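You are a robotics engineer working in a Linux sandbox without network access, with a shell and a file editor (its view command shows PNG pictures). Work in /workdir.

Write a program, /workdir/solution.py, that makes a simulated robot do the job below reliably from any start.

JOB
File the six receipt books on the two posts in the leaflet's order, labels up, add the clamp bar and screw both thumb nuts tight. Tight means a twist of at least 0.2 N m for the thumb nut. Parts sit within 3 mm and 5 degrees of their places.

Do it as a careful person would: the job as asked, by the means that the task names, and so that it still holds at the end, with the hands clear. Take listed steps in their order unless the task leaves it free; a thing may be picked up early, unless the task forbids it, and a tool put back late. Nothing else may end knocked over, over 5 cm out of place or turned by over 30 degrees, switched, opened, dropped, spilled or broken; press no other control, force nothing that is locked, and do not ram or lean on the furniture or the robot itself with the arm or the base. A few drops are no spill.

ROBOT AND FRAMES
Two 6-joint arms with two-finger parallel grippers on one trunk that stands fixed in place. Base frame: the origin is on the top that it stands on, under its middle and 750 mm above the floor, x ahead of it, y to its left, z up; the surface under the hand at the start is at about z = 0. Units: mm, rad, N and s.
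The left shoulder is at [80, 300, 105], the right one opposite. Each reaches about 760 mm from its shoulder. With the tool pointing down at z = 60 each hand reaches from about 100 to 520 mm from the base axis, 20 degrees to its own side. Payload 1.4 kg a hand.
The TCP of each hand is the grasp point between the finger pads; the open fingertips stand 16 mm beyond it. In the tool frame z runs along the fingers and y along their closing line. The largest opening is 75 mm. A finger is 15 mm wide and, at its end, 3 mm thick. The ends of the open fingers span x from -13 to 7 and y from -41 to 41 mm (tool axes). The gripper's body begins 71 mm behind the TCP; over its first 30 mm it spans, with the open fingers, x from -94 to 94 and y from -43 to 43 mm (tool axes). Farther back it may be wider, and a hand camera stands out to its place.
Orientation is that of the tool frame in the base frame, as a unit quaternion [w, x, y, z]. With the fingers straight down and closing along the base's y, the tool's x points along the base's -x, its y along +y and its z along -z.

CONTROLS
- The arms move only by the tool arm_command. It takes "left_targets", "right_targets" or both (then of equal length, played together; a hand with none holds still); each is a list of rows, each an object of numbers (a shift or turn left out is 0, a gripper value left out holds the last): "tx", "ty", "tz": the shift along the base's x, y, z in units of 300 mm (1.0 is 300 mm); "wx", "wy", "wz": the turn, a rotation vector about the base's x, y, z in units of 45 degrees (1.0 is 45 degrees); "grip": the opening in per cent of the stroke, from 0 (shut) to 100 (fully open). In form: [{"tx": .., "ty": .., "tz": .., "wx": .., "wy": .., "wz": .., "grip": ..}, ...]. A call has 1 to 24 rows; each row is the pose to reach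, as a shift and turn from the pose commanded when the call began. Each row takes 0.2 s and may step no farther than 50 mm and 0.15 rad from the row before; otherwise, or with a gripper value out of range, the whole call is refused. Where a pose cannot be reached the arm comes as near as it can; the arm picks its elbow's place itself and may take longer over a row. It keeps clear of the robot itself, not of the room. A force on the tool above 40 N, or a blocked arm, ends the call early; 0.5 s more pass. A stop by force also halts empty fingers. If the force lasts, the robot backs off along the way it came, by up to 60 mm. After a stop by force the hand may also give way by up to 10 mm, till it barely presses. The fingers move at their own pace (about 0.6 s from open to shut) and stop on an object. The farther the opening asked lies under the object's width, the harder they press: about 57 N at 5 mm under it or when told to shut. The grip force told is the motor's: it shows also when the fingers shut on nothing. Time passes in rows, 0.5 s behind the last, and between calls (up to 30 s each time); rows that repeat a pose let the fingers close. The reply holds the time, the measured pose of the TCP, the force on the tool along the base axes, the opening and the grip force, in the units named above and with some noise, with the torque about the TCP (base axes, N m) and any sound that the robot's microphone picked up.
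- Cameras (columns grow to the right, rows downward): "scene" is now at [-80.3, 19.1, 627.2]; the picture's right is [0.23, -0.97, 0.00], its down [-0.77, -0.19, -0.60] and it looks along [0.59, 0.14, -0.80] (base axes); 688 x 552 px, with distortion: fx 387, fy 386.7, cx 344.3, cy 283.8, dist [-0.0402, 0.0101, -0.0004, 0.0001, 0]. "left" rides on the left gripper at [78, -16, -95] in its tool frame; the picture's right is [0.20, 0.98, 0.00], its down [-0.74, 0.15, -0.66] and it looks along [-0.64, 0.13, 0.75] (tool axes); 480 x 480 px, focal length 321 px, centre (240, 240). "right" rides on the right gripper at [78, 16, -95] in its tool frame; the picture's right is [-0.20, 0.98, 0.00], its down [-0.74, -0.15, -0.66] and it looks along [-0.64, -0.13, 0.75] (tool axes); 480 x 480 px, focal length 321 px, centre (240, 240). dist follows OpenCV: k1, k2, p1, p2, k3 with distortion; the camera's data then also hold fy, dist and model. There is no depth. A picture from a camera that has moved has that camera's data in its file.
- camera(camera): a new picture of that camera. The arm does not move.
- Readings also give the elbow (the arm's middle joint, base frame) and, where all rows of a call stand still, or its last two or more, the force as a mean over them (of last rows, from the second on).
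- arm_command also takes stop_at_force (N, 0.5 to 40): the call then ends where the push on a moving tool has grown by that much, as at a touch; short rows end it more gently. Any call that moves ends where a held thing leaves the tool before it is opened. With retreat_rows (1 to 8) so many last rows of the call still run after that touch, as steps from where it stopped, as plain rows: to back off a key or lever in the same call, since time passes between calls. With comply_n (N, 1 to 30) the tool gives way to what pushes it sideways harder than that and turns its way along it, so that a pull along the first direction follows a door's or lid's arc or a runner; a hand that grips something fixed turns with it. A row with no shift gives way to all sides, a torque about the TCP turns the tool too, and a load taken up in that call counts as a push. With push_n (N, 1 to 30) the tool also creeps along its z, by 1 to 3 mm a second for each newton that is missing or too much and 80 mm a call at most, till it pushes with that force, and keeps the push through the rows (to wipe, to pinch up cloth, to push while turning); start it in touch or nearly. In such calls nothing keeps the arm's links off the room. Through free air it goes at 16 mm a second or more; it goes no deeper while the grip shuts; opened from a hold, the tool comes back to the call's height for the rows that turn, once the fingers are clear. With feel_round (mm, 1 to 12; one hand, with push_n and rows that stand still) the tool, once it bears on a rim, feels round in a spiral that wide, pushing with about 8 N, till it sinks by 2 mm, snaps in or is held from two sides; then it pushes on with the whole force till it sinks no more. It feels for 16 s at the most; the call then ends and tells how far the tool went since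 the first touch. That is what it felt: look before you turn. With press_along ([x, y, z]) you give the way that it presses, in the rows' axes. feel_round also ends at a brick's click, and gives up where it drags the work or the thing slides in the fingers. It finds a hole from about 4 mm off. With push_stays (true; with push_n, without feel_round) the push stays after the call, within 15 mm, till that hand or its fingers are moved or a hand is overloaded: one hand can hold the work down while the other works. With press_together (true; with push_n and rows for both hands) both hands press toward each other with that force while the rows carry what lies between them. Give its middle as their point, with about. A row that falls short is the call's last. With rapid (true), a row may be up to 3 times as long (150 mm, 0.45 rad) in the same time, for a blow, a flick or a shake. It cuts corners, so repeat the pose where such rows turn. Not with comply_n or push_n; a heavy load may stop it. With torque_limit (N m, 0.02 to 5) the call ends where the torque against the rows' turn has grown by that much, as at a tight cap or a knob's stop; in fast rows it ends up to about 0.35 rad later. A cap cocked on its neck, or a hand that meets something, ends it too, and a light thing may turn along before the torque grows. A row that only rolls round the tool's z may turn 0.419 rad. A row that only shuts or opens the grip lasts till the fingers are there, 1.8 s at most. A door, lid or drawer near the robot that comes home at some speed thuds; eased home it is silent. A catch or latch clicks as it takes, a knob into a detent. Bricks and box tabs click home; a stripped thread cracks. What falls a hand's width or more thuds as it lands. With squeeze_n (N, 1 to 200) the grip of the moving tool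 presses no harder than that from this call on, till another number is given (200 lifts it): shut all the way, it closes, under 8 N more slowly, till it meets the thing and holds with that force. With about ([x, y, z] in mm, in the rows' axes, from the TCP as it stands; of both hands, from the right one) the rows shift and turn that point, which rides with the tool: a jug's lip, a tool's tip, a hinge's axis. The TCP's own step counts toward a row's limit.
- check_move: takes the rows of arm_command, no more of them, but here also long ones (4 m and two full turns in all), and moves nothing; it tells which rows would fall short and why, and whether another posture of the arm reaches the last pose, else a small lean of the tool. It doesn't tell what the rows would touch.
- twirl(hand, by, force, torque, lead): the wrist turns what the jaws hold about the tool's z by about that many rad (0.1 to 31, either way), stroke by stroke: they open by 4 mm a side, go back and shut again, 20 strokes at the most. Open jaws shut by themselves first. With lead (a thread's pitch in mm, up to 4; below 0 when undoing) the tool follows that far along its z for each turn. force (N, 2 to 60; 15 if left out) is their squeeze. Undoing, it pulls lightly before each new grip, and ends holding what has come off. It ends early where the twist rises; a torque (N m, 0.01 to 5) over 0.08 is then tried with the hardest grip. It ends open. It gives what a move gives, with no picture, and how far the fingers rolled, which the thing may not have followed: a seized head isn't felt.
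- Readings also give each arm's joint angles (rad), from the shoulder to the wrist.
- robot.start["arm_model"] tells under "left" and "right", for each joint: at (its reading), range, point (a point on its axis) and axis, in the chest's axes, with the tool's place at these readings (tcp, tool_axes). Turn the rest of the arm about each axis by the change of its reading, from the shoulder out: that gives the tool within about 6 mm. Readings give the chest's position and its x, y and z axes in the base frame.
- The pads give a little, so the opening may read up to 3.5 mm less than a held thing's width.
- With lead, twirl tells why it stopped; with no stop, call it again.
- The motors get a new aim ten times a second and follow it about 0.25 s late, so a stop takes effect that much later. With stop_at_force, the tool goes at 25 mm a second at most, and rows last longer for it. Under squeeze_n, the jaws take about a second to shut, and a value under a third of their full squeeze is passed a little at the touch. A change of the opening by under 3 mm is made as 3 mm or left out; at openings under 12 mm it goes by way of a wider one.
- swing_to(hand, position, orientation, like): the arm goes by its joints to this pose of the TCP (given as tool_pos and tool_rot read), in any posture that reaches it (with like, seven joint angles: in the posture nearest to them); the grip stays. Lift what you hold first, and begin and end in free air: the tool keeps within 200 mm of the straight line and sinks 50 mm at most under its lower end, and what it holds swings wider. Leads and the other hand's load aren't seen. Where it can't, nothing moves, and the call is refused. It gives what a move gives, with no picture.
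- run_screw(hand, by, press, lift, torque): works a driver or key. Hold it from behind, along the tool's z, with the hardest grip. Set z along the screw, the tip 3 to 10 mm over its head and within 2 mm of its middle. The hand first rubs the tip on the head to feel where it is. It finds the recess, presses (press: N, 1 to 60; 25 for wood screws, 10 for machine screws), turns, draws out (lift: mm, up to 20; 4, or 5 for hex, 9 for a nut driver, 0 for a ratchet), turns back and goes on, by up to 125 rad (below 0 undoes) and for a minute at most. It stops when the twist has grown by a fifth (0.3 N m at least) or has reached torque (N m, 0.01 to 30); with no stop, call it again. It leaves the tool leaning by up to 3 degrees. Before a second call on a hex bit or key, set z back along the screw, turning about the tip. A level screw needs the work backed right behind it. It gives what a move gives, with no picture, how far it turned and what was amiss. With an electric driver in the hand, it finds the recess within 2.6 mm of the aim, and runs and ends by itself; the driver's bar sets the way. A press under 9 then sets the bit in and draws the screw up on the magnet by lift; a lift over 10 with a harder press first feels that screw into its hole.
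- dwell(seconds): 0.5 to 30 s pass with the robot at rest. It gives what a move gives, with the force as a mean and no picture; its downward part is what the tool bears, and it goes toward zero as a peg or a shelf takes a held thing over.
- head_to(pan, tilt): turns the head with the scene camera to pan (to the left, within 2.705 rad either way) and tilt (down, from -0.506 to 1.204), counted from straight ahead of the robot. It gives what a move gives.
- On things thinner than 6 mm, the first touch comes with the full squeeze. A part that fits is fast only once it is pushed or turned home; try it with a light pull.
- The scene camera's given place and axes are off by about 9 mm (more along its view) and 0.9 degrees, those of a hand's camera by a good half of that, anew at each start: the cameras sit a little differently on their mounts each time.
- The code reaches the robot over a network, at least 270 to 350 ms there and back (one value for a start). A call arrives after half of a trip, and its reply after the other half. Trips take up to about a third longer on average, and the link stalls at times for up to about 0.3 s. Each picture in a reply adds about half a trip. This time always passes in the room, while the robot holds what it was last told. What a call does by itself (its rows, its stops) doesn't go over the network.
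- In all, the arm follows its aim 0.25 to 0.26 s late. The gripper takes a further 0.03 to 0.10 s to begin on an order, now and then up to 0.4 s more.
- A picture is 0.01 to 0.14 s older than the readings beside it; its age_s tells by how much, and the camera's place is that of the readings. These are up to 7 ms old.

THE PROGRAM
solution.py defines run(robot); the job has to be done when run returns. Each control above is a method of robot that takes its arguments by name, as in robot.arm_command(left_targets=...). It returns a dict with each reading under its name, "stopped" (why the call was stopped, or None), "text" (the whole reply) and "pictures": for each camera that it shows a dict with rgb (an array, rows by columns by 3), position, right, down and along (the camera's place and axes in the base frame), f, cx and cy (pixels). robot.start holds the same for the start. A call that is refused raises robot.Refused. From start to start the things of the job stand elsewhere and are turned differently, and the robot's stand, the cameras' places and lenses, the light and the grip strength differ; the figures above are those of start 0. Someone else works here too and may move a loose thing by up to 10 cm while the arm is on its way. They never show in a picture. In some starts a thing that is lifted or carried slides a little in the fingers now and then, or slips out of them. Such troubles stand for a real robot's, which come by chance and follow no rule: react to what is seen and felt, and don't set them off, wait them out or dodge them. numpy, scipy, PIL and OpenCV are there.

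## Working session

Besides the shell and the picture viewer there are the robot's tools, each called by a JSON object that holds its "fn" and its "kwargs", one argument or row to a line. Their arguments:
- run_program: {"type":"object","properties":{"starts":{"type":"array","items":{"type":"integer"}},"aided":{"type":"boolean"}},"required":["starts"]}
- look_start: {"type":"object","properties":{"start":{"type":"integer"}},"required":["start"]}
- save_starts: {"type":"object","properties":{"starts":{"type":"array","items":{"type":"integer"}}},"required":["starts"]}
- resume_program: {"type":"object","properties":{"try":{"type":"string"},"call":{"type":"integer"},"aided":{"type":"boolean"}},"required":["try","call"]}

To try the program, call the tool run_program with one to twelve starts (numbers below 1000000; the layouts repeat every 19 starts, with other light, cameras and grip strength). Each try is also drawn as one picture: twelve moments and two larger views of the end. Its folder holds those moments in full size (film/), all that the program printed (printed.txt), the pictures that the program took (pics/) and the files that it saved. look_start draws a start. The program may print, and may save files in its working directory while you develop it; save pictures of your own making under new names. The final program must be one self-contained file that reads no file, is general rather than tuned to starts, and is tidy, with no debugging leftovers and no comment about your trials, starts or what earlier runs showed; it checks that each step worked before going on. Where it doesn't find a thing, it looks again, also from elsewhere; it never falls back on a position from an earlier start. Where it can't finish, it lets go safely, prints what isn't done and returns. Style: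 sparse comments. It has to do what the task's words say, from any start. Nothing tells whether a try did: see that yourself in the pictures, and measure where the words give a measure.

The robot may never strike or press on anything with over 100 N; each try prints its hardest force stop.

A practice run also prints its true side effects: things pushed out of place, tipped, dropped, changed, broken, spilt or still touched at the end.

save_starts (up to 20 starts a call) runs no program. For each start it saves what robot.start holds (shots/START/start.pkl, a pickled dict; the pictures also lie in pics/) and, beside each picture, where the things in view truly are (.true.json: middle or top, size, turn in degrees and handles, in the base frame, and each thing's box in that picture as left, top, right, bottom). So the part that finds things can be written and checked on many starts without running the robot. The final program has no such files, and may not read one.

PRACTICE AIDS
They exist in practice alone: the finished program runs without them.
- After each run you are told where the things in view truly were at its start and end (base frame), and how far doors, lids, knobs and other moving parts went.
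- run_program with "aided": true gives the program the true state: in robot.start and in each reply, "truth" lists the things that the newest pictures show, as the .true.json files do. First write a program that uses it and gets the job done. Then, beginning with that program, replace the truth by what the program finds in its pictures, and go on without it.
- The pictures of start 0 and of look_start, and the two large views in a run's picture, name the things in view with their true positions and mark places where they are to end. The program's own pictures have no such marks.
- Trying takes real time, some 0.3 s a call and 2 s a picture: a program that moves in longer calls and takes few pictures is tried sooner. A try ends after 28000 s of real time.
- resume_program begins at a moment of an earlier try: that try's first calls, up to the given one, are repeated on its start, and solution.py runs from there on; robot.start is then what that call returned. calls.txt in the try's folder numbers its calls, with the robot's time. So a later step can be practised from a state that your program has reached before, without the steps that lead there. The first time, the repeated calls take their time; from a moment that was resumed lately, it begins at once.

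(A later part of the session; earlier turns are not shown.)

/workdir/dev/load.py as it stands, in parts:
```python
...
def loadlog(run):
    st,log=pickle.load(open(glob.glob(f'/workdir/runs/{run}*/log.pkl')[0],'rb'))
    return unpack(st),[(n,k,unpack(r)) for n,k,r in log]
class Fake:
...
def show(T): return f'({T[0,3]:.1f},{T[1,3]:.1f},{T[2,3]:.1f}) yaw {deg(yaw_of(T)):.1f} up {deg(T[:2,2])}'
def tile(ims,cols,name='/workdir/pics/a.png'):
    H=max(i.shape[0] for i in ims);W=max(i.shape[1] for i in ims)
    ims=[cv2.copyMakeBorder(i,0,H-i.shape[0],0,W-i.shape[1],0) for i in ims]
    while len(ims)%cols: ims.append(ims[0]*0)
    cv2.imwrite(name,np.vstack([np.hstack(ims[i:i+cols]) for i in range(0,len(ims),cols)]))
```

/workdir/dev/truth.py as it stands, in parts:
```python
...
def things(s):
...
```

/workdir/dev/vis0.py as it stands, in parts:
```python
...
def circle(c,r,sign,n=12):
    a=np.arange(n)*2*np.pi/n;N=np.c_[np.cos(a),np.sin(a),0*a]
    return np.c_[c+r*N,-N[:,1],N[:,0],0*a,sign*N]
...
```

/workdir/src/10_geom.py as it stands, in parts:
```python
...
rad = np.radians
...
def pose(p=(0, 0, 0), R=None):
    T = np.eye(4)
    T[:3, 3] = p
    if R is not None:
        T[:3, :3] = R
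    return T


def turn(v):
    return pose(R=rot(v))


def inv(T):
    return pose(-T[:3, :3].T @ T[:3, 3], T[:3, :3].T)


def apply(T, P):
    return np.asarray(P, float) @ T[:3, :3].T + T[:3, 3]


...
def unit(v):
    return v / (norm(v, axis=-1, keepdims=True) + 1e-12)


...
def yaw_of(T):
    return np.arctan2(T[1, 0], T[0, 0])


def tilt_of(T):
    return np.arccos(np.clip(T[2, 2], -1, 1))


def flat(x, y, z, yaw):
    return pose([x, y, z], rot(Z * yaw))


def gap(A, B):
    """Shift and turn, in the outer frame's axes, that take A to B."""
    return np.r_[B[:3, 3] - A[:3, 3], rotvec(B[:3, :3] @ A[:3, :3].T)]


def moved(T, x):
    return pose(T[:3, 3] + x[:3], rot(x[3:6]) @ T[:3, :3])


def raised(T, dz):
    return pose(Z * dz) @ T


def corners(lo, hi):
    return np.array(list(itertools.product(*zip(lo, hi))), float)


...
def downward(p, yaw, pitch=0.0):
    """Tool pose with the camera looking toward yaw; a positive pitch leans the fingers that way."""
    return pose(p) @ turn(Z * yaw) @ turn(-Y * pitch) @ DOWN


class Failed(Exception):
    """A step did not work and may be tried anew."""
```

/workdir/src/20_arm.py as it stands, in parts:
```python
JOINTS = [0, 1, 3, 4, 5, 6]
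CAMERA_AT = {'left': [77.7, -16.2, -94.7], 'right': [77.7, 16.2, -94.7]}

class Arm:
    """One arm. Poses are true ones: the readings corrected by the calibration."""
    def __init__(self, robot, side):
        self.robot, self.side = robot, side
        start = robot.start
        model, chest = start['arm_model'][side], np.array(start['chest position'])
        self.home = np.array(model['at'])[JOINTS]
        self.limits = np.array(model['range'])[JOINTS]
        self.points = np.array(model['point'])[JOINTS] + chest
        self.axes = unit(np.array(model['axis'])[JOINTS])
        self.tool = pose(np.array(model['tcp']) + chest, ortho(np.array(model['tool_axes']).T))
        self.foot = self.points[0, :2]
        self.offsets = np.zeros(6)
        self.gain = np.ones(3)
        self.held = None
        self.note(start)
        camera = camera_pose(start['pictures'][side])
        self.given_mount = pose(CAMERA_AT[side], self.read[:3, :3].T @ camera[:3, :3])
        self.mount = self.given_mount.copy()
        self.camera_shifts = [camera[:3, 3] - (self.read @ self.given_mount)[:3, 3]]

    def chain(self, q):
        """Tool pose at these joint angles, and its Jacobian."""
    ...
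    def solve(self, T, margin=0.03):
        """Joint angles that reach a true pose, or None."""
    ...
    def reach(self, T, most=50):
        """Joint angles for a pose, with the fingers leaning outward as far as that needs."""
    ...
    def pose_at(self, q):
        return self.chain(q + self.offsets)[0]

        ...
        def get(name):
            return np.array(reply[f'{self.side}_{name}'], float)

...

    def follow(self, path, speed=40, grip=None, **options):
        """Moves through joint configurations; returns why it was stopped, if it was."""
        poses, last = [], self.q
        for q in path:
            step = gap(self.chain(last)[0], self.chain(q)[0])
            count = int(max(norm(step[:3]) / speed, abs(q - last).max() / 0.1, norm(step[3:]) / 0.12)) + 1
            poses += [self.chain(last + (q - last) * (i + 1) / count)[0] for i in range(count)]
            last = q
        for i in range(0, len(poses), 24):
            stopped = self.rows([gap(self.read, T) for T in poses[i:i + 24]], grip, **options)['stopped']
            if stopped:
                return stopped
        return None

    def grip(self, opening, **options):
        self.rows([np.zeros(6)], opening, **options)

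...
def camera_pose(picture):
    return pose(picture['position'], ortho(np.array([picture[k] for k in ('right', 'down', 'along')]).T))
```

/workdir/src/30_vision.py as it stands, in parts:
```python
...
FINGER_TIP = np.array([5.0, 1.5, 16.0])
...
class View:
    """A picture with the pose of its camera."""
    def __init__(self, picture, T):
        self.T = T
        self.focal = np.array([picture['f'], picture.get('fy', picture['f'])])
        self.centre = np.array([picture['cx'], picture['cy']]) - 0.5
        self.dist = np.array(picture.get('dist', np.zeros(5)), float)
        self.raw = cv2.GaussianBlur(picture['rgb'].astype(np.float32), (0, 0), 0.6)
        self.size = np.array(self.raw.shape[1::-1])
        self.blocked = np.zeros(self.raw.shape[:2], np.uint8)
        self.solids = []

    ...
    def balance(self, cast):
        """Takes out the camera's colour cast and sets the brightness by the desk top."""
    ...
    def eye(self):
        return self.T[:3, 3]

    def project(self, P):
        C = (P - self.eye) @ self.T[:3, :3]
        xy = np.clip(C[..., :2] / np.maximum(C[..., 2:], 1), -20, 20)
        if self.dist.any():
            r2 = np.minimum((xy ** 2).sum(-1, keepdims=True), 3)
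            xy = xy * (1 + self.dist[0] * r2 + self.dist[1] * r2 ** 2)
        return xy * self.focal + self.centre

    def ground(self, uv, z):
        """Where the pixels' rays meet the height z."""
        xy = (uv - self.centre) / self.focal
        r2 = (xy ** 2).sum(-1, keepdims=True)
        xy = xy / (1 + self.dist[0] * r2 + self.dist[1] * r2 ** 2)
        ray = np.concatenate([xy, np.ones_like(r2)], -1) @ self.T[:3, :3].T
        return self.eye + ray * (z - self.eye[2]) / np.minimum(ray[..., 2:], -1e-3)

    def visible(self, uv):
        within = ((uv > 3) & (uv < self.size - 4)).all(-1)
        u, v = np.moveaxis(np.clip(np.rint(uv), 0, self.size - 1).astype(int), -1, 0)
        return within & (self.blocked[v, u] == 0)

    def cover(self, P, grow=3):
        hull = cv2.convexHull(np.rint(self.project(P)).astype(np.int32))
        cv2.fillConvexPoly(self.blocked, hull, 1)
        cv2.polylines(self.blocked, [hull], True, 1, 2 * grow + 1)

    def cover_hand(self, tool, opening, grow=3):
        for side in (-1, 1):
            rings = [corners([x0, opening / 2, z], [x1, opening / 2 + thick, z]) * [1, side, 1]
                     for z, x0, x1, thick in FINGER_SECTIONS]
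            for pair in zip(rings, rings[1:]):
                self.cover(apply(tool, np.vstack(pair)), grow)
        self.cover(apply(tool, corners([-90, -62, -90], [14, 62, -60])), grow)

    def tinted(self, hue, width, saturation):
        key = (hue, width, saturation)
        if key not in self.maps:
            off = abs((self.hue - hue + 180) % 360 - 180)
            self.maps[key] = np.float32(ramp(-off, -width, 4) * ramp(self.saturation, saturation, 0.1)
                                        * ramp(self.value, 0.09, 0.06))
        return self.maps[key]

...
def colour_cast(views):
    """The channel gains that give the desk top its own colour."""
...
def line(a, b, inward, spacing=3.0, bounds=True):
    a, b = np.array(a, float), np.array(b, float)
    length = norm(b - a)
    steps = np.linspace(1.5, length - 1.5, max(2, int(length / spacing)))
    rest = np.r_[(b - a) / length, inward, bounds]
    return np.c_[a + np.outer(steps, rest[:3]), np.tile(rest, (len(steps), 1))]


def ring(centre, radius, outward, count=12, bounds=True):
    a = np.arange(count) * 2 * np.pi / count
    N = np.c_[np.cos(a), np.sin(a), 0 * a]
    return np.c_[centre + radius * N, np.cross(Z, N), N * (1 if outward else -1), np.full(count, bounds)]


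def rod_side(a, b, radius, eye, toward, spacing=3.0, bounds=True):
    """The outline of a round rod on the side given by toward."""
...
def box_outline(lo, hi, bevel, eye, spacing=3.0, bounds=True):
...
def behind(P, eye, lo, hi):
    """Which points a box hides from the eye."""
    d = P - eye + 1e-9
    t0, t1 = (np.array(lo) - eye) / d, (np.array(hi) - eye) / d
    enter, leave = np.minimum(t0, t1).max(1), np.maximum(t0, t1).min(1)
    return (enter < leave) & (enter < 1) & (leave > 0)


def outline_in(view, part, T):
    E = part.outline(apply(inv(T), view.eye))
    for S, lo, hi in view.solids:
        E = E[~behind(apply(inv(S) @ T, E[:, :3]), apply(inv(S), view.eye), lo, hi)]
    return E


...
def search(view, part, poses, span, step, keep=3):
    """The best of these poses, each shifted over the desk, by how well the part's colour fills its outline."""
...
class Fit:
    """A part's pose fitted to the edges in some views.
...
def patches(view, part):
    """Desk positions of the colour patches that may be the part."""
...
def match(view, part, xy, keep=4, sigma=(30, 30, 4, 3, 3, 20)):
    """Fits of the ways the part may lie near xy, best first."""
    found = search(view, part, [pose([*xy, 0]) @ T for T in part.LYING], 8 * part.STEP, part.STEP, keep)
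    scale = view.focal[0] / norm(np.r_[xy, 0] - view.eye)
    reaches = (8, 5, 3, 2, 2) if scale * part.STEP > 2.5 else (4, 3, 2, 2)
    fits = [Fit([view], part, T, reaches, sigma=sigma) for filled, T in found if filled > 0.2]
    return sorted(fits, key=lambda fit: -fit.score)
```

```bash
cd /workdir; cat > src/40_parts.py <<'E'


# Sizes in mm. Each part's frame has its origin in its underside, x along its length and z up.
POST_X, POST_Y, POST_RADIUS, POST_TOP = 40.0, 14.0, 2.3, 103.0
BOARD, PLATE, BOOK, BAR = 8.0, 14.0, 12.0, 4.0
STACK = PLATE + 6 * BOOK
STEEPEST = rad(38)


def resting(rolls, yaws, middle):
    """Poses about the origin; rolls are (angle about the part's x, height of its middle)."""
    return [flat(0, 0, z, rad(yaw)) @ turn(X * rad(roll)) @ pose(-Z * middle) for roll, z in rolls for yaw in yaws]


def fingertips_at(P, yaw, pitch):
    return downward(P, yaw, pitch) @ pose(-Z * FINGER_TIP[2])


class Grasp:
    """A tool pose in the part's frame; fits tells whether the part can be filed from it."""

    def __init__(self, tool, width, cost, fits=True):
        self.tool, self.width, self.cost, self.fits = tool, width, cost, fits


class Part:
    POLISH = (30, 30, 6, 6, 6, 10)

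    @property
    def middle(self):
        return self.boxes[0].mean(0)

    def corners(self):
        return np.vstack([corners(*box) for box in self.boxes])

    def cloud(self):
        """Points about 10 mm apart that fill the part."""
        grids = [np.meshgrid(*[np.linspace(a, b, int((b - a) / 12) + 2) for a, b in box.T]) for box in self.boxes]
        return np.vstack([np.reshape(grid, (3, -1)).T for grid in grids])

    def grasp_frame(self, T):
        return T


class Book(Part):
    AREA, STEP, SURE = 4000, 3.0, 0.55
    LYING = resting([(0, BOARD)], range(0, 360, 10), 0)

    def __init__(self, index, month, tint):
        self.name, self.tint, self.tab = f'{month} book', tint, -60.0 + 24 * index
        self.seats = [pose([0, 0, PLATE + BOOK * index])]
        self.boxes = np.array([[[-75, -24, 0], [75, 24, BOOK]], [[self.tab - 11, -29, 8], [self.tab + 11, -24, BOOK]]])
        x, y0, y1, z = 55.5, -19.1, 5.1, BOOK
        front = line([-75, -24, z], [75, -24, z], Y)
        self.face = np.vstack([
            line([-x, y0, z], [x, y0, z], -Y), line([-x, y1, z], [x, y1, z], Y),
            line([-x, y0, z], [-x, y1, z], -X, 2), line([x, y0, z], [x, y1, z], X, 2),
            ring([-POST_X, POST_Y, z], 3.2, True), ring([POST_X, POST_Y, z], 3.2, True),
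            line([-75, -24, z], [-75, 24, z], X), line([75, -24, z], [75, 24, z], -X),
            front[abs(front[:, 0] - self.tab) > 18]])

    def colour(self, view):
        return view.tinted(*self.tint)

    def outline(self, eye):
        z = 0 if eye[1] > 24 else BOOK
        return np.vstack([self.face, line([-75, 24, z], [75, 24, z], -Y)])

    def grasps(self, T):
        return [Grasp(fingertips_at([x, 0, 3 + abs(pitch) / 15], yaw, rad(pitch)), 48, abs(x) / 15 + abs(pitch) / 8)
                for x in (0, -12, 12, -24, 24) if abs(x - self.tab) > 22
                for yaw in (0, np.pi) for pitch in (0, 10, -10, 20, -20, 30)]


class Base(Part):
    name = 'base'
    AREA, STEP, SURE = 14000, 3.0, 0.5
    LYING = resting([(0, 0)], range(0, 360, 10), 0)
    POLISH = (30, 30, 3, 0.5, 0.5, 10)

    def __init__(self):
        self.filed = []
        self.frame = np.array([[[-95, -45, 0], [95, 45, PLATE]]] + [
            [[x - 2.5, POST_Y - 2.5, PLATE], [x + 2.5, POST_Y + 2.5, POST_TOP]] for x in (-POST_X, POST_X)])

    @property
    def boxes(self):
        return np.vstack([self.frame] + [part.boxes + part.seats[0][:3, 3] for part in self.filed])

    def colour(self, view):
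        return view.dark()

    def outline(self, eye):
        edges, boxes = [box_outline(*self.frame[0], 2, eye, 4)], self.boxes
        for x in (-POST_X, POST_X):
            foot, top = np.array([[x, POST_Y, PLATE + 4], [x, POST_Y, POST_TOP - POST_RADIUS]])
            side = unit(np.cross(Z, eye - top))
            edges += [rod_side(foot, top, POST_RADIUS, eye, s * side, 2.5, False) for s in (-1, 1)]
            up = unit(np.cross(eye - top, side))
            for a in rad([-40, -13, 13, 40]):
                out = up * np.cos(a) + side * np.sin(a)
                edges.append([np.r_[top + POST_RADIUS * out, np.cross(out, unit(eye - top)), -out, 0]])
        E = np.vstack(edges)
        for lo, hi in boxes[3:]:
            E = E[~behind(E[:, :3], eye, lo - 1.5, hi + 1.5)]
        return E


class Bar(Part):
    name = 'clamp bar'
    AREA, STEP, SURE = 600, 1.5, 0.5
    LYING = resting([(0, 17)], range(0, 180, 10), 10) + resting([(99, 8)], range(0, 360, 10), 10)
    boxes = np.array([[[-18, -6, BAR - 1], [18, 6, 20]], [[-60, -9, 0], [60, 9, BAR]]])
    seats = [flat(0, POST_Y, STACK, yaw) for yaw in (0, np.pi)]

    def colour(self, view):
        return view.dark()

    def outline(self, eye):
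        handle, plate = self.boxes
        steel = [box_outline(*plate, 0.2, eye, 4, False)]
        if abs(unit(eye)[2]) > 0.3:
            steel += [ring([x, 0, BAR if eye[2] > 0 else 0], 3.0, True, 12, False) for x in (-POST_X, POST_X)]
        steel, black = np.vstack(steel), box_outline(*handle, 1, eye, 2)
        return np.vstack([steel[~behind(steel[:, :3], eye, *handle)], black[~behind(black[:, :3], eye, *plate)]])

    def grasp_frame(self, T):
        """A bar that leans a little is squared up by the closing fingers."""
        roll = np.arctan2(T[2, 1], T[2, 2])
        if abs(roll) > rad(45):
            return T
        return T @ pose(self.middle) @ turn(-X * roll) @ pose(Z * 7 * abs(roll) - self.middle)

    def grasps(self, T):
        if tilt_of(T) < rad(45):
            return [Grasp(fingertips_at([0, 0, 7 + abs(pitch) / 12], yaw, rad(pitch)), 12, abs(pitch) / 8)
                    for yaw in (0, np.pi) for pitch in (0, 10, -10, 20, -20, 30)]
        return righting_grasps(T, apply(T, [0, 0, 14]), 2, 36, range(0, 39, 6))


class Nut(Part):
    AREA, STEP, SURE = 500, 1.5, 0.55
    LYING = (resting([(0, 7.5), (0, 15.5), (180, 7.5)], [0], 7.5)
             + resting([(20, 9), (48, 11), (90, 12.5), (130, 11)], range(0, 360, 30), 7.5))
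    RADIUS, HEIGHT, COLLAR = 12.5, 15.0, 5.5
    boxes = np.array([[[-11.5, -11.5, COLLAR], [11.5, 11.5, HEIGHT]], [[-5, -5, 0], [5, 5, COLLAR]]])

    def __init__(self, name, x):
        self.name = f'{name} thumb nut'
        self.seats = [flat(x, POST_Y, STACK + BAR, rad(yaw)) for yaw in range(0, 360, 20)]

    def colour(self, view):
        return view.tinted(44, 20, 0.6)

    def outline(self, eye):
        edges, side = [], np.cross(Z, eye)
        for z, radius, facing in ((self.HEIGHT, self.RADIUS, eye[2] > self.HEIGHT),
                                  (self.COLLAR, self.RADIUS, eye[2] < self.COLLAR), (0, 6, eye[2] < 0)):
            E = ring([0, 0, z], radius, False, int(2.6 * radius))
            wall = ((E[:, :3] - eye) * E[:, 6:9]).sum(1) > 0
            E[:, 9] = (wall != facing) & (z > 0)
            if z == 0 and not facing:
                wall &= norm((E[:, :3] + (eye - E[:, :3]) * self.COLLAR / max(eye[2], 1))[:, :2], axis=1) > 13
            edges.append(E[wall | facing])
        if not -10 < eye[2] < self.HEIGHT + 10:
            edges.append(ring([0, 0, self.HEIGHT if eye[2] > 0 else 0], 2.5, True, 10, False))
        if norm(eye[:2]) > 2 * self.RADIUS:
            edges += [rod_side(Z * self.COLLAR, Z * self.HEIGHT, self.RADIUS, eye, s * side, 2) for s in (-1, 1)]
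        return np.vstack(edges)

    def grasp_frame(self, T):
        return levelled(T, self.middle) if tilt_of(T) < rad(6) else T

    def grasps(self, T):
        if tilt_of(T) < rad(6):
            return [Grasp(fingertips_at([0, 0, 5.5], rad(yaw), rad(pitch)), 25, pitch / 8, pitch == 0)
                    for yaw in range(0, 360, 20) for pitch in (0, 15, 30)]
        pitches = [np.degrees(min(tilt_of(T), STEEPEST)), *range(-18, 39, 8)]
        return righting_grasps(T, apply(T, self.middle), 5, 25, pitches)


def levelled(T, point):
    """The pose stood upright about a point of the part."""
    upright = turn(unit(np.cross(T[:3, 2], Z)) * tilt_of(T)) @ pose(R=T[:3, :3])
    return pose(apply(T, point)) @ upright @ pose(-point)


def righting_grasps(T, P, depth, width, leans):
    """Grasps of a tipped part at P that close along its tipping axis and lean toward its top."""
    grasps, toward = [], np.arctan2(T[1, 2], T[0, 2])
    for lean, side in itertools.product(rad(list(leans)), (-1, 1)):
        tool = fingertips_at(P, toward + (side > 0) * np.pi, side * lean) @ pose(Z * depth)
        lowest = apply(tool, corners([-6, 0, 16], [7, 0, 16]))[:, 2].min()
        grasps.append(Grasp(inv(T) @ raised(tool, max(0, 3 - lowest)), width, abs(tilt_of(T) - lean) * 4, False))
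    return grasps


BOOKS = [Book(i, month, tint) for i, (month, tint) in enumerate([
    ('January', (219, 22, 0.35)), ('February', (47, 10, 0.57)), ('March', (139, 30, 0.3)),
    ('April', (3, 11, 0.45)), ('May', (268, 24, 0.22)), ('June', (24, 9, 0.6))])]
E
cat > src/50_calib.py <<'E'


def finger_tips(views, arm):
    """Directions of both finger tips in the hand camera: they stay dark while the background changes."""
    bright = np.sort([view.image.sum(2) for view in views], 0)[-2]
    view, tips = views[0], []
    for P in apply(inv(arm.mount), open_tips()):
        u, v = np.clip(np.rint(P[:2] / P[2] * view.focal + view.centre), 60, 420).astype(int)
        patch = cv2.resize(bright[v - 60:v + 60, u - 60:u + 60], None, fx=4, fy=4, interpolation=cv2.INTER_LINEAR)
        dark = patch < np.median(patch[:120]) * 0.72
        labels = cv2.connectedComponents(dark.astype(np.uint8))[1]
        rows, columns = np.nonzero(labels == np.bincount(labels[-1][dark[-1]], minlength=2)[1:].argmax() + 1)
        if len(rows) < 2000 or rows.min() < 8:
            return None
        top = rows < rows.min() + 12
        tips.append([u - 60 + (columns[top].mean() - 1.5) / 4, v - 60 + (rows.min() - 2) / 4])
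    return (np.array(tips) - view.centre) / view.focal


def open_tips():
    return (FINGER_TIP + Y * OPEN / 2) * [[1, -1, 1], [1, 1, 1]]


def carried(J, lever):
    """Twists (columns) moved to a point that lies lever away."""
    return np.vstack([J[:3] + np.cross(J[3:].T, lever).T, J[3:]])


def calibrate(arms, tips, sightings, places):
    """Fits the arms' joint offsets, their camera mounts and the parts' places to what was seen.

    A sighting is (arm, joint angles, part, its pose in the camera frame, covariance in the base's axes)."""
    parts = list(dict.fromkeys(s[2] for s in sightings))
    size = 12 * len(arms) + 6 * len(parts)
    spread = np.r_[rad([1.5, 1.5, 1.5, 2, 2, 2]), 6, 6, 6, rad([0.6] * 3)]

    def add(r, covariance, limit, *blocks):
        J = np.zeros((len(r), size))
        for at, block in blocks:
            J[:, at:at + block.shape[1]] = block
        W = np.linalg.inv(covariance)
        W = W / (1 + r @ W @ r / limit ** 2)
        normal[:] += J.T @ W @ J
        pull[:] += J.T @ W @ r

    for limit in (100, 100, 30, 10, 6, 4, 4, 4, 4, 4):
        normal, pull = np.zeros((size, size)), np.zeros(size)
        for i, arm in enumerate(arms):
            add(np.r_[arm.offsets, gap(arm.given_mount, arm.mount)], np.diag(spread ** 2), 100, (12 * i, np.eye(12)))
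            for tip, seen in zip(open_tips(), tips.get(arm, ())):
                P = apply(inv(arm.mount), tip)
                J = np.c_[np.eye(2), -P[:2] / P[2]] / P[2] @ arm.mount[:3, :3].T
                J = J @ carried(np.eye(6), tip - arm.mount[:3, 3])[:3]
                add(P[:2] / P[2] - seen, np.eye(2) * 0.0015 ** 2, 2 * limit, (12 * i + 6, -J))
        for arm, q, part, seen, covariance in sightings:
            tool, J = arm.chain(q + arm.offsets)
            camera = tool @ arm.mount
            T = camera @ seen
            mount = carried(np.kron(np.eye(2), tool[:3, :3]), T[:3, 3] - camera[:3, 3])
            add(gap(places[part], T), covariance, limit,
                (12 * arms.index(arm), np.c_[carried(J, T[:3, 3] - tool[:3, 3]), mount]),
                (12 * len(arms) + 6 * parts.index(part), -np.eye(6)))
        for i, part in enumerate(parts):
            T, on_board = places[part], isinstance(part, Book)
            r = np.r_[T[2, 3] - BOARD * on_board, -T[1, 2], T[0, 2]]
            add(r, np.diag([0.4, rad(0.15), rad(0.15)]) ** 2, limit if on_board else 100,
                (12 * len(arms) + 6 * i + 2, np.eye(3)))
        step = -np.linalg.solve(normal + 1e-6 * np.eye(size), pull)
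        for arm, x in zip(arms, step[:12 * len(arms)].reshape(-1, 12)):
            arm.offsets, arm.mount = arm.offsets + x[:6], moved(arm.mount, x[6:])
        for part, x in zip(parts, step[12 * len(arms):].reshape(-1, 6)):
            places[part] = moved(places[part], x)


def sighting(arm, q, part, view, fit):
    covariance = 6 * np.linalg.inv(fit.information + np.diag([1e-3] * 3 + [1] * 3))
    return arm, q, part, inv(view.T) @ fit.T, covariance + np.diag(np.r_[[0.5] * 3, [rad(0.12)] * 3] ** 2)
E
python3 - <<'E'
s=open('/workdir/src/30_vision.py').read()
s=s.replace('''    for S, lo, hi in view.solids:
        E = E[~behind(apply(inv(S) @ T, E[:, :3]), apply(inv(S), view.eye), lo, hi)]
''','''    for other, S in view.solids.items():
        if other is not part:
            for lo, hi in other.boxes:
                E = E[~behind(apply(inv(S) @ T, E[:, :3]), apply(inv(S), view.eye), lo - 1, hi + 1)]
''').replace("self.solids = []","self.solids = {}")
open('/workdir/src/30_vision.py','w').write(s)
s=open('/workdir/src/20_arm.py').read()
s=s.replace("CAMERA_AT =","OPEN = 75.0\nCAMERA_AT =").replace("        self.gain = np.ones(3)\n        self.held = None\n","        self.cast = np.ones(3)\n        self.held = {}\n")
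a=s.index("    def follow(");b=s.index("    def grip(")
s=s[:a]+'''    def follow(self, path, speed=35, grip=None, **options):
        """Moves through joint configurations at speed mm a row; returns why it was stopped, if it was."""
        poses, last = [], self.q
        for q in path:
            J = self.chain((last + q) / 2)[1] @ (q - last)
            count = int(max(norm(J[:3]) / speed, abs(q - last).max() / 0.1, norm(J[3:]) / 0.11)) + 1
            poses += [self.chain(last + (q - last) * (i + 1) / count)[0] for i in range(count)]
            last = q
        for i in range(0, len(poses), 24):
            stopped = self.rows([gap(self.read, T) for T in poses[i:i + 24]], grip, **options)['stopped']
            if stopped:
                return stopped
        return None

    def glide(self, T, speed=15, **options):
        """Moves in a straight line."""
        start = self.pose
        step = gap(start, T)
        count = int(norm(step[:3]) / 20) + 1
        path = [self.reach(moved(start, step * (i + 1) / count)) for i in range(count)]
        if any(q is None for q in path):
            raise Failed('out of reach')
        return self.follow(path, speed, **options)

    def settle(self, T, tolerance=0.6, passes=4):
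        """Works off what friction leaves of a move."""
        for _ in range(passes):
            error = gap(self.pose, T)
            if norm(error[:3]) > tolerance or norm(error[3:]) > rad(tolerance):
                self.glide(T)

'''+s[b:]
open('/workdir/src/20_arm.py','w').write(s)
E
cat > src/60_desk.py <<'E'


def hand_boxes(opening):
    fingers = [np.sort(np.array([[x, opening / 2, z0], [8, opening / 2 + thick, z1]]) * [1, side, 1], 0)
               for x, thick, z0, z1 in ((-7, 4, 6, 16), (-14, 6, -4, 6), (-25, 10, -16, -4), (-48, 20, -40, -16),
                                        (-75, 28, -71, -40)) for side in (-1, 1)]
    return np.array(fingers + [[[-94, -55, -200], [94, 55, -71]]])


def distance_to_boxes(P, boxes):
    outside = np.maximum(np.maximum(boxes[:, 0] - P[:, None], P[:, None] - boxes[:, 1]), 0)
    return np.sqrt((outside ** 2).sum(2).min()) if len(P) else np.inf


class Desk:
    """What is known of the things on the desk, and how to move and look among them."""

    def __init__(self, robot):
        self.robot = robot
        self.arms = [Arm(robot, side) for side in ('left', 'right')]
        self.base, self.bar = Base(), Bar()
        self.nuts = [Nut('first', -POST_X), Nut('second', POST_X)]
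        self.parts = [*BOOKS, self.bar, *self.nuts]
        self.places, self.decoys = {}, []
        self.overview, self.head_error, self.far_edge = None, np.eye(4), 600

    def obstacles(self, *without):
        return np.vstack([np.zeros((0, 3))] + [apply(T, part.cloud()) for part, T in self.places.items()
                                               if part not in without])

    def clearance(self, tool, opening, points, held=None):
        """Distance of the hand and what it holds from the points, the desk top and the desk's far side."""
        near = points[norm(points - apply(tool, [0, 0, -50]), axis=1) < 200]
        room = 60
        for T, boxes in [(tool, hand_boxes(opening))] + [(tool @ H, part.boxes) for part, H in (held or {}).items()]:
            ends = apply(T, boxes[:, CORNERS, [0, 1, 2]].reshape(-1, 3))
            room = min(room, distance_to_boxes(apply(inv(T), near), boxes), ends[:, 2].min(),
                       (self.far_edge + 0.5 * ends[:, 2] - ends[:, 0]).min())
        return room

    def travel(self, arm, goal, opening=None):
        """Goes to joint angles by the lowest way that keeps clear of things."""
        for other in self.arms:
            if other is not arm:
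                self.park(other, keep=arm)
        points, ends = self.obstacles(), (arm.pose, arm.pose_at(goal))
        width = max(arm.opening, opening or 0)
        rooms = [self.clearance(T, width, points, arm.held) for T in ends]
        ways = []
        for height in range(0, 221, 20):
            path = [arm.reach(raised(T, height - T[2, 3])) for T in ends if T[2, 3] < height - 3] + [goal]
            if any(q is None for q in path):
                continue
            poses = [arm.pose_at(a + (b - a) * s) for a, b in zip([arm.q] + path, path)
                     for s in np.linspace(0, 1, int(abs(b - a).max() / 0.05) + 2)]
            spare = min(self.clearance(T, width, points, arm.held) + 2
                        - min(30, *[room + 0.25 * norm((T - end)[:3, 3]) for room, end in zip(rooms, ends)])
                        for T in poses)
            ways.append((spare, path))
            if spare >= 0:
                break
        path = max(ways, key=lambda way: way[0])[1]
        stopped = arm.follow([q for q in path[:-1] for _ in (0, 1)] + [goal], 25 if arm.held else 35, opening)
        if stopped:
            raise Failed(stopped)

    def park(self, arm, keep=None):
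        side = np.sign(arm.foot[1])
        T = downward([140, 500 * side, 150], rad(68) * side)
        if norm(arm.pose[:3, 3] - T[:3, 3]) > 60 and not arm.held and getattr(self, 'parking', None) is None:
            self.parking = arm
            try:
                self.travel(arm, arm.reach(T), OPEN)
            finally:
                self.parking = None

    def look(self, arm):
        view = View(arm.look(), arm.pose @ arm.mount)
        view.cover_hand(arm.pose, arm.opening)
        view.solids = {part: arm.pose @ H for part, H in arm.held.items()}
        return view.balance(arm.cast)

    def viewpoint(self, arm, P, swing, distance, lean=0, margin=25):
        """Joint angles that show P clear of the fingers, with the camera swung round from straight outward."""
        out, points = unit(np.r_[P[:2] - arm.foot, 0]), self.obstacles()
        for farther, more in itertools.product((0, 40, 80), (0, 10, -10, 20, 30, 40)):
            T = turn(np.cross(out, Z) * rad(lean + more)) @ downward([0, 0, 0], np.arctan2(out[1], out[0]) + rad(swing))
            T = pose(P - apply(T @ arm.mount, unit(np.array([0, -0.35, 1])) * (distance + farther))) @ T
            q = arm.solve(T, 0.06)
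            if q is not None and self.clearance(T, OPEN, points) > margin:
                return q
        return None

    def survey(self):
        """Finds the parts that are still loose, and the base, with the head camera."""
        for arm in self.arms:
            self.park(arm)
        if self.overview is None:
            self.robot.head_to(pan=0.0, tilt=1.0)
        picture = self.robot.camera(camera='scene')['pictures']['scene']
        view = self.overview = View(picture, self.head_error @ camera_pose(picture))
        view.balance(colour_cast([view]))
        for part in [self.base] + [part for part in self.parts if part not in self.base.filed]:
            fits = [fit for xy in patches(view, part) for fit in match(view, part, xy)[:1]]
            fits = [fit for fit in fits if fit.score > 0.45 and not any(
                type(other) is type(part) and norm(P - fit.T[:2, 3]) < 15 for other, P in self.decoys)]
            if fits:
                T = self.places[part] = max(fits, key=lambda fit: fit.score).T
                view.cover(apply(T, part.corners()), 1)
            elif part is not self.base:
                self.places.pop(part, None)
        view.blocked[:] = 0
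        self.far_edge = 80 + max([450] + [T[0, 3] for T in self.places.values()])

    def calibrate(self):
        """Looks at the books and the base in many postures to learn where the hands and cameras truly are."""
        marks = [part for part in [self.base, *BOOKS] if part in self.places]
        looks, tips, rough = [], {}, dict(self.places)
        for arm in self.arms:
            books = sorted(marks[1:], key=lambda part: norm(self.places[part][:2, 3] - arm.foot))[:3]
            plan = [(books[0], 200, [(0, -15), (80, 0), (-80, 0)]), (books[-1], 200, [(-60, 0), (0, 25), (60, 0)]),
                    (self.base, 260, [(75, 0), (0, 15), (-75, 0)])]
            views = []
            for part, distance, angles in plan:
                for swing, lean in angles:
                    q = self.viewpoint(arm, apply(self.places[part], Z * 20), swing, distance, lean, 45)
                    if q is not None:
                        self.travel(arm, q, OPEN)
                        views.append(View(arm.look(), arm.pose @ arm.mount))
                        views[-1].cover_hand(arm.pose, OPEN, 20)
                        looks.append((arm, arm.q, views[-1]))
            arm.cast = colour_cast(views)
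            seen = finger_tips([view.balance(arm.cast) for view in views], arm)
            if seen is not None:
                tips[arm] = seen
        for span, grow in ((44, 20), (12, 3)):
            sightings = []
            for arm, q, view in looks:
                view.T, view.blocked[:] = arm.pose_at(q) @ arm.mount, 0
                view.cover_hand(arm.pose_at(q), OPEN, grow)
                for part in marks:
                    T = self.places[part]
                    shown = view.visible(view.project(apply(T, outline_in(view, part, T)[:, :3]))).mean()
                    if shown > 0.55 and norm(T[:3, 3] - view.eye) < 380:
                        guesses = [T @ turn(Z * rad(a)) for a in (-5, 0, 5)]
                        fit = Fit([view], part, search(view, part, guesses, span, 4, 1)[0][1])
                        if fit.score > 0.6:
                            sightings.append(sighting(arm, q, part, view, fit))
            calibrate(self.arms, tips, sightings, self.places)
        self.align_head(rough, {s[2] for s in sightings})

    def align_head(self, rough, known):
        """Corrects the head camera by the parts whose places are now known, and the other places with it."""
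        view, given = self.overview, self.overview.T
        pixels = np.vstack([view.project(apply(rough[part], part.corners()[:8])) for part in known])
        points = np.vstack([apply(self.places[part], part.corners()[:8]) for part in known])
        others = {part: view.project(apply(T, part.middle)) for part, T in rough.items() if part not in known}

        def misfit(x):
            view.T = moved(given, x)
            return np.r_[(view.project(points) - pixels).ravel(), x / [9, 9, 9, 0.02, 0.02, 0.02]]

        view.T = moved(given, least_squares(misfit, np.zeros(6), loss='soft_l1', x_scale='jac').x)
        self.head_error = view.T @ inv(given) @ self.head_error
        for part, uv in others.items():
            self.places[part] = pose(view.ground(uv, 14) - apply(rough[part], part.middle)) @ rough[part]
E
python3 - <<'E'
s=open('/workdir/src/10_geom.py').read()
s=s.replace('''def corners(lo, hi):
    return np.array(list(itertools.product(*zip(lo, hi))), float)
''','''CORNERS = np.array(list(itertools.product((0, 1), repeat=3)))


def corners(lo, hi):
    return np.where(CORNERS, hi, lo).astype(float)
''')
open('/workdir/src/10_geom.py','w').write(s)
E
cat > dev/build.sh <<'E'
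#!/bin/bash
# usage: build.sh exp.py
cd /workdir; cat src/*.py dev/rec.py $1 > solution.py; python3 -c "import solution"
E
chmod +x dev/build.sh
cat > dev/rec.py <<'E'


import pickle, time, traceback
np.set_printoptions(linewidth=200, suppress=True, precision=2)
deg = np.degrees
def show(T): return f'({T[0,3]:.1f},{T[1,3]:.1f},{T[2,3]:.1f}) yaw {deg(yaw_of(T)):.1f} up {deg(T[:2,2])}'
def g6(x): return np.r_[x[:3], deg(x[3:])].round(1)
class Rec:
    def __init__(s, robot):
        s._r = robot; s.start = robot.start; s.Refused = robot.Refused; s.log = []; s.truth = {}
    def __getattr__(s, name):
        f = getattr(s._r, name)
        def call(**kw):
            rep = f(**kw); s.log.append((name, kw, rep))
            return rep
        return call
    def save(s):
        def pack(r):
            r = dict(r); r['pictures'] = {c: {**p, 'rgb': cv2.imencode('.png', p['rgb'], [16, 1])[1]} for c, p in r.get('pictures', {}).items()}
            return r
        pickle.dump((pack(s.start), [(n, k, pack(r)) for n, k, r in s.log]), open('log.pkl', 'wb'))
E
cat > /tmp/exp.py <<'E'

def run(robot):
    robot = Rec(robot)
    try:
        d = Desk(robot); d.survey(); t0 = time.process_time(); d.calibrate(); print('cpu', time.process_time() - t0)
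        for a in d.arms: print(a.side, deg(a.offsets), g6(gap(a.given_mount, a.mount)))
        for p, T in d.places.items(): print(p.name, show(T))
        for part in d.nuts + [d.bar]:
            P = apply(d.places[part], part.middle)
            a = min(d.arms, key=lambda a: norm(a.foot - P[:2]))
            for swing, lean in ((50, 0), (0, 10), (-50, 0)):
                q = d.viewpoint(a, P, swing, 170, lean)
                if q is not None: d.travel(a, q); d.look(a); print(part.name, len(robot.log) + 1)
        d.park(a)
    finally:
        robot.save()
E
dev/build.sh /tmp/exp.py
```

```text
(no output)
```

{"fn": "run_program", "kwargs": {
  "starts": [19],
  "aided": true
}}

```text
start 19: the program crashed; ended at 20 s after 10 calls; force stops 0; side effects: none; picture: runs/007_start19/film.png
truly, at the start (base frame, mm): post file base middle [280.0, 114.0, 51.0], turned -8.0 degrees; january receipt book middle [274.0, -149.0, 14.0], turned -95.0 degrees; february receipt book middle [367.0, 340.0, 14.0], turned -94.0 degrees; march receipt book middle [175.0, 306.0, 14.0], turned 102.0 degrees; april receipt book middle [190.0, -138.0, 14.0], turned -98.0 degrees; may receipt book middle [283.0, 343.0, 14.0], turned -89.0 degrees; june receipt book middle [357.0, -159.0, 14.0], turned -99.0 degrees; clamp bar middle [452.0, 255.0, 17.0], turned -69.0 degrees; thumb nut middle [337.0, -266.0, 10.0], turned -176.0 degrees; thumb nut middle [435.0, -197.0, 16.0], turned -151.0 degrees; left receipt board middle [301.0, 343.0, 4.0], turned -92.0 degrees; ballpoint pen middle [271.0, -320.0, 4.0], turned -172.0 degrees; right receipt board middle [292.0, -151.0, 4.0], turned -97.0 degrees; tape roll middle [655.0, 385.0, 24.0], turned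 180.0 degrees; file cover middle [519.0, -591.0, 44.0], turned to -0.0 degrees (shut 0.0, open 178.0); lever arch file middle [520.0, -590.0, 23.0], turned 138.0 degrees
truly, at the end (base frame, mm): post file base middle [280.0, 114.0, 51.0], turned -8.0 degrees; january receipt book middle [274.0, -149.0, 14.0], turned -95.0 degrees; february receipt book middle [367.0, 340.0, 14.0], turned -94.0 degrees; march receipt book middle [175.0, 306.0, 14.0], turned 102.0 degrees; april receipt book middle [190.0, -138.0, 14.0], turned -98.0 degrees; may receipt book middle [283.0, 343.0, 14.0], turned -89.0 degrees; june receipt book middle [357.0, -159.0, 14.0], turned -99.0 degrees; clamp bar middle [452.0, 255.0, 17.0], turned -69.0 degrees; thumb nut middle [337.0, -266.0, 10.0], turned -176.0 degrees; thumb nut middle [435.0, -197.0, 16.0], turned -151.0 degrees; left receipt board middle [301.0, 343.0, 4.0], turned -92.0 degrees; ballpoint pen middle [271.0, -320.0, 4.0], turned -172.0 degrees; file cover middle [426.0, -666.0, 119.0], turned to -0.0 degrees (shut 0.0, open 178.0); lever arch file middle [425.0, -665.0, 83.0], turned -144.0 degrees; right receipt board middle [292.0, -151.0, 4.0], turned -97.0 degrees; file cover middle [519.0, -591.0, 44.0], turned to -0.0 degrees (shut 0.0, open 178.0)
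truly, parts that move: file cover turns from 0 (shut) to 178 (open) degrees: -0 at the start, -0 to -0 on the way, -0 at the end; file cover turns from 0 (shut) to 178 (open) degrees: -0 at the start, -0 to -0 on the way, -0 at the end; file cover turns from 0 (shut) to 178 (open) degrees: -0 at the start, -0 to -0 on the way, -0 at the end
Traceback (most recent call last):
  File "solution.py", line 1013, in run
    d = Desk(robot); d.survey(); t0 = time.process_time(); d.calibrate(); print('cpu', time.process_time() - t0)
                                                           ~~~~~~~~~~~^^
  File "solution.py", line 949, in calibrate
    self.travel(arm, q, OPEN)
    ~~~~~~~~~~~^^^^^^^^^^^^^^
  File "solution.py", line 884, in travel
    stopped = arm.follow([q for q in path[:-1] for _ in (0, 1)] + [goal], 25 if arm.held else 35, opening)
  File "solution.py", line 219, in follow
    stopped = self.rows([gap(self.read, T) for T in poses[i:i + 24]], grip, **options)['stopped']
              ~~~~~~~~~^^^^^^^^^^^^^^^^^^^^^^^^^^^^^^^^^^^^^^^^^^^^^^^^^^^^^^^^^^^^^^^
  File "solution.py", line 208, in rows
    return self.note(self.robot.arm_command(**{f'{self.side}_targets': rows}, **options))
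                     ~~~~~~~~~~~~~~~~~~~~~~^^^^^^^^^^^^^^^^^^^^^^^^^^^^^^^^^^^^^^^^^^^^^
  File "solution.py", line 1001, in call
    rep = f(**kw); s.log.append((name, kw, rep))
Refused: row 1 steps farther than a row can; nothing moved
```

```bash
cd /workdir; python3 - <<'E'
s=open('src/20_arm.py').read()
a=s.index("            J = self.chain((last + q) / 2)");b=s.index("        for i in range(0, len(poses), 24):")
s=s[:a]+'''            rates = np.array([self.chain(last + (q - last) * s)[1] @ (q - last) for s in (0, 0.5, 1)])
            count = int(max(norm(rates[:, :3], axis=1).max() / speed, norm(rates[:, 3:], axis=1).max() / 0.12)) + 1
            poses += [self.chain(last + (q - last) * (i + 1) / count)[0] for i in range(count)]
            last = q
'''+s[b:]
open('src/20_arm.py','w').write(s)
s=open('src/60_desk.py').read()
s=s.replace('''    def travel(self, arm, goal, opening=None):
        """Goes to joint angles by the lowest way that keeps clear of things."""
        for other in self.arms:
            if other is not arm:
                self.park(other, keep=arm)
''','''    def travel(self, arm, goal, opening=None):
        for other in self.arms:
            if other is not arm:
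                self.park(other)
        self.go(arm, goal, opening)

    def go(self, arm, goal, opening):
        """Goes to joint angles by the lowest way that keeps clear of things."""
''')
a=s.index("    def park(");b=s.index("    def look(")
s=s[:a]+'''    def park(self, arm):
        side = np.sign(arm.foot[1])
        T = downward([140, 500 * side, 150], rad(68) * side)
        if norm(arm.pose[:3, 3] - T[:3, 3]) > 60:
            self.go(arm, arm.reach(T), OPEN)

'''+s[b:]
open('src/60_desk.py','w').write(s)
E
python3 - <<'E'
exec(open('/workdir/dev/load.py').read())
st,log=loadlog('007')
for n,k,r in log:
    if n=='arm_command':
        t=list(k.values())[0];print(len(t),np.array([t[0][c] for c in('tx','ty','tz')])*300,np.array([t[0][c] for c in('wx','wy','wz')])*45,r['stopped'],r['left_tool_pos'],r['left_joint angles'])
    else:print(n,k)
E
```

```text
12 [-10.79  32.85   5.7 ] [ 0.03 -0.1   5.67] None [141.1, 500.0, 149.9] [-1.182, -0.042, 0.0, 1.768, 1.417, 1.576, 0.002]
12 [-10.86 -32.85   5.19] [-0.03 -0.15 -5.66] None [140.9, 499.9, 149.6] [-1.183, -0.042, 0.0, 1.77, 1.417, 1.576, 0.002]
head_to {'pan': 0.0, 'tilt': 1.0}
camera {'camera': 'scene'}
13 [ 15.69 -13.22  -3.61] [-1.05  0.47 -5.34] None [200.4, 297.2, 108.8] [0.016, -0.093, 0.0, 2.056, 1.438, 1.566, -0.003]
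camera {'camera': 'left'}
13 [-4.21  0.63  1.85] [ 1.13 -1.12  5.97] None [172.2, 302.6, 116.2] [-0.358, -0.557, 0.0, 2.26, 1.445, 1.573, 1.002]
camera {'camera': 'left'}
24 [-3.21 -2.35 -0.05] [-0.02 -0.01 -6.14] None [171.1, 302.6, 115.9] [-0.358, -0.559, 0.0, 2.262, 1.445, 1.573, 0.988]
```

```bash
cd /workdir; python3 - <<'E'
exec(open('/workdir/dev/load.py').read())
st,log=loadlog('007')
print(log[-1][2]['text'][:700]);print(log[-3][2]['text'][:400]);print(np.array(st['arm_model']['left']['range']))
for t in log[-1][1]['left_targets'][:4]:print(t)
E
```

```text
time: 19.4
left_tool_pos: [171.1, 302.6, 115.9]
left_tool_rot: [-0.002, -0.622, 0.783, 0.001]
left_wrist_force: [2.4, -0.8, 3.4]
left_ft_torque: [-0.03, 0.05, 0.1]
left_opening: 75.0
left_grasp_force: 0.1
left_joint angles: [-0.358, -0.559, 0.0, 2.262, 1.445, 1.573, 0.988]
left_elbow: [-52.2, 258.1, 329.0]
left hand out of reach, approached as far as the arm can: row 1 (row 1: the arm would meet the robot's body; short by 3.0 mm and 0.087 rad)
right_tool_pos: [140.7, -503.1, 151.5]
right_tool_rot: [0.0, 0.558, 0.83, 0.0]
right_wrist_force: [-0.3, -1.4, 1.0]
right_ft_torque: [-0.01, 0.04, 0.0]
right_opening: 75.0
right_grasp_force: 0.1
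right_joint angles: [-1.19, -0.033, 0.0, 1.752, 1.422, 1.
time: 17.8
left_tool_pos: [172.2, 302.6, 116.2]
left_tool_rot: [-0.002, -0.629, 0.778, 0.002]
left_wrist_force: [1.8, -2.9, 2.8]
left_ft_torque: [-0.03, 0.05, 0.03]
left_opening: 75.0
left_grasp_force: 0.0
left_joint angles: [-0.358, -0.557, 0.0, 2.26, 1.445, 1.573, 1.002]
left_elbow: [-52.2, 258.1, 329.0]
right_tool_pos: [140.7, -503.1, 151.5]
right_tool_rot: [0.0, 0.558, 0.83, 0.0]
right_wrist_f
[[-2.58  3.02]
 [-1.54  2.06]
 [ 0.    0.  ]
 [ 0.03  3.05]
 [-1.54  1.54]
 [ 0.03  3.11]
 [-2.06  2.06]]
{'tx': -0.010716251868334343, 'ty': -0.007833045534143442, 'tz': -0.00017572434486088658, 'wx': -0.0003986391558357144, 'wy': -0.0002570864928564563, 'wz': -0.13635244723390427, 'grip': 100.0}
{'tx': -0.021261428351109734, 'ty': -0.014201052954753095, 'tz': -0.00035705691342504526, 'wx': -0.0007908742825875536, 'wy': -0.0005001876212595076, 'wz': -0.2727042446396936, 'grip': 100.0}
{'tx': -0.03147130725816055, 'ty': -0.019158616500905244, 'tz': -0.0005434196603259049, 'wx': -0.0011747647739604188, 'wy': -0.0007299200884327316, 'wz': -0.40905611575557166, 'grip': 100.0}
{'tx': -0.04118989804132885, 'ty': -0.02277779354188529, 'tz': -0.0007348259946975588, 'wx': -0.001550483793007821, 'wy': -0.0009464733326784243, 'wz': -0.5454080572289383, 'grip': 100.0}
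```

```bash
cd /workdir; cat > /tmp/exp.py <<'E'

def run(robot):
    d = Desk(robot); out = []
    a = d.arms[0]; d.park(d.arms[1])
    rng = np.random.default_rng(0)
    def row(s): return dict(zip(('tx', 'ty', 'tz', 'wx', 'wy', 'wz'), np.r_[s[:3] / 300, s[3:] / rad(45)].tolist()))
    a.follow([a.reach(downward([330, 300, 130], 0))])
    while len(out) < 420:
        az, r, z, sw, pitch = rng.uniform(-80, 80), rng.uniform(70, 260), rng.uniform(20, 170), rng.uniform(-115, 115), rng.choice([0, 0, 0, -15, 15])
        T = downward([*(a.foot + r * np.array([np.cos(rad(az)), np.sin(rad(az))])), z], rad(az + sw), rad(pitch))
        q = a.solve(T)
        if q is None: continue
        rows = [row(gap(a.read, a.chain(a.q + (q - a.q) * s)[0])) for s in np.linspace(0.2, 1, 5)]
        try: t = robot.check_move(left_targets=rows)['text']
        except robot.Refused as e: t = 'REFUSED ' + str(e)
        out.append((az, r, z, sw, pitch, q, t))
    pickle.dump(out, open('probe.pkl', 'wb'))
E
dev/build.sh /tmp/exp.py
```

```text
(no output)
```

{"fn": "run_program", "kwargs": {
  "starts": [24],
  "aided": true
}}

```text
start 24: the program ran to its end; ended at 156 s after 422 calls; force stops 0; side effects: none; picture: runs/008_start24/film.png
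truly, at the start (base frame, mm): post file base middle [349.0, -61.0, 51.0], turned -107.0 degrees; january receipt book middle [337.0, -295.0, 14.0], turned -91.0 degrees; february receipt book middle [435.0, 209.0, 14.0], turned -90.0 degrees; march receipt book middle [215.0, 262.0, 14.0], turned -63.0 degrees; april receipt book middle [252.0, -290.0, 14.0], turned -94.0 degrees; may receipt book middle [340.0, 222.0, 14.0], turned 104.0 degrees; june receipt book middle [419.0, -300.0, 14.0], turned -95.0 degrees; clamp bar middle [518.0, 180.0, 18.0], turned -90.0 degrees; thumb nut middle [491.0, -212.0, 16.0], turned 4.0 degrees; thumb nut middle [405.0, -428.0, 8.0], turned 157.0 degrees; right receipt board middle [354.0, -296.0, 4.0], turned -93.0 degrees; left receipt board middle [370.0, 206.0, 4.0], turned -88.0 degrees; ballpoint pen middle [321.0, -470.0, 4.0], turned -172.0 degrees; tape roll middle [705.0, 235.0, 24.0], turned 180.0 degrees; receipt file leaflet middle [740.0, -45.0, 133.0], turned -90.0 degrees
truly, at the end (base frame, mm): post file base middle [349.0, -61.0, 51.0], turned -107.0 degrees; january receipt book middle [337.0, -295.0, 14.0], turned -91.0 degrees; february receipt book middle [435.0, 209.0, 14.0], turned -90.0 degrees; march receipt book middle [215.0, 262.0, 14.0], turned -63.0 degrees; april receipt book middle [252.0, -290.0, 14.0], turned -94.0 degrees; may receipt book middle [340.0, 222.0, 14.0], turned 104.0 degrees; june receipt book middle [419.0, -300.0, 14.0], turned -95.0 degrees; clamp bar middle [518.0, 180.0, 18.0], turned -90.0 degrees; thumb nut middle [491.0, -212.0, 16.0], turned 4.0 degrees; thumb nut middle [405.0, -428.0, 8.0], turned 157.0 degrees; left receipt board middle [370.0, 206.0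, 4.0], turned -88.0 degrees; ballpoint pen middle [321.0, -470.0, 4.0], turned -172.0 degrees; right receipt board middle [354.0, -296.0, 4.0], turned -93.0 degrees; tape roll middle [705.0, 235.0, 24.0], turned 180.0 degrees; visitor chair middle [90.0, -416.0, -359.0], turned 90.0 degrees
```

```bash
cd /workdir; python3 - <<'E'
import pickle,glob,re,collections,numpy as np
o=pickle.load(open(glob.glob('runs/008*/probe.pkl')[0],'rb'))
c=collections.Counter(re.sub(r'[-\d.]+','#',x[-1])[:230] for x in o)
for k,v in c.most_common(6):print(v,k)
E
```

```text
333 every row is in reach
40 left hand would fall short: row # (row #: the arm would meet the robot's body; short by # mm and # rad; no clear posture reaches the last pose from here)
25 left hand would fall short: row # (row #: the arm would meet the robot's body; short by # mm and # rad; no clear posture reaches the last pose from here; it does with the tool turned by [#, #, #] rad about the base axes)
16 left hand would fall short: row #, # (row #: the arm would meet the robot's body; short by # mm and # rad; no clear posture reaches the last pose from here)
4 left hand would fall short: row # (row #: joint # at its end (# is at the shoulder); short by # mm and # rad; another posture of the arm reaches the last pose)
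2 left hand would fall short: row #, # (row #: the arm would meet the robot's body; short by # mm and # rad; no clear posture reaches the last pose from here; it does with the tool turned by [#, #, #] rad about the base axes)
```

```bash
cd /workdir; cat > dev/t11.py <<'E'
exec(open('/workdir/dev/load.py').read())
o=pickle.load(open(glob.glob('runs/008*/probe.pkl')[0],'rb'))
st,_=loadlog('006_start24');a=Arm(Fake(st),'left')
bad=np.array(['body' in x[-1] for x in o]);Q=np.array([x[5] for x in o]);A=np.array([x[:5] for x in o])
for x in o:
    if 'its end' in x[-1]:print(x[5],x[-1][:90])
im=np.full((800,1500,3),255,np.uint8)
def plot(k,xs,ys,xl,yl):
    ox,oy=(k%3)*500,(k//3)*400
    cv2.putText(im,f'{xl} [{xs.min():.2f},{xs.max():.2f}] v {yl} [{ys.min():.2f},{ys.max():.2f}]',(ox+5,oy+14),0,.45,(0,0,0))
    for x,y,b in zip(xs,ys,bad):cv2.circle(im,(int(ox+20+450*(x-xs.min())/np.ptp(xs)),int(oy+380-350*(y-ys.min())/np.ptp(ys))),3,(0,0,255) if b else (0,160,0),-1)
plot(0,Q[:,1],Q[:,2],'q2','q3');plot(1,Q[:,0],Q[:,1],'q1','q2');plot(2,A[:,1],A[:,2],'r','z');plot(3,A[:,3],A[:,1],'swing','r');plot(4,Q[:,5],Q[:,2],'roll','q3')
W=np.array([apply(a.chain(q)[0],[-44,0,-71]) for q in Q]);plot(5,np.hypot(W[:,0]-60,W[:,1]-300),W[:,2],'rw','zw')
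cv2.imwrite('pics/a.png',im)
E
python3 dev/t11.py
```

```text
[ 1.28 -0.22  2.05  1.4   1.32 -1.91] left hand would fall short: row 5 (row 5: joint 6 at its end (1 is at the shoulder); short
[-1.34 -0.12  2.08  1.27  1.82  1.94] left hand would fall short: row 5 (row 5: joint 6 at its end (1 is at the shoulder); short
[ 1.17 -0.41  2.36  1.3   1.33 -2.01] left hand would fall short: row 5 (row 5: joint 6 at its end (1 is at the shoulder); short
[ 1.47 -0.04  2.14  1.04  1.57 -1.67] left hand would fall short: row 5 (row 5: joint 6 at its end (1 is at the shoulder); short
```

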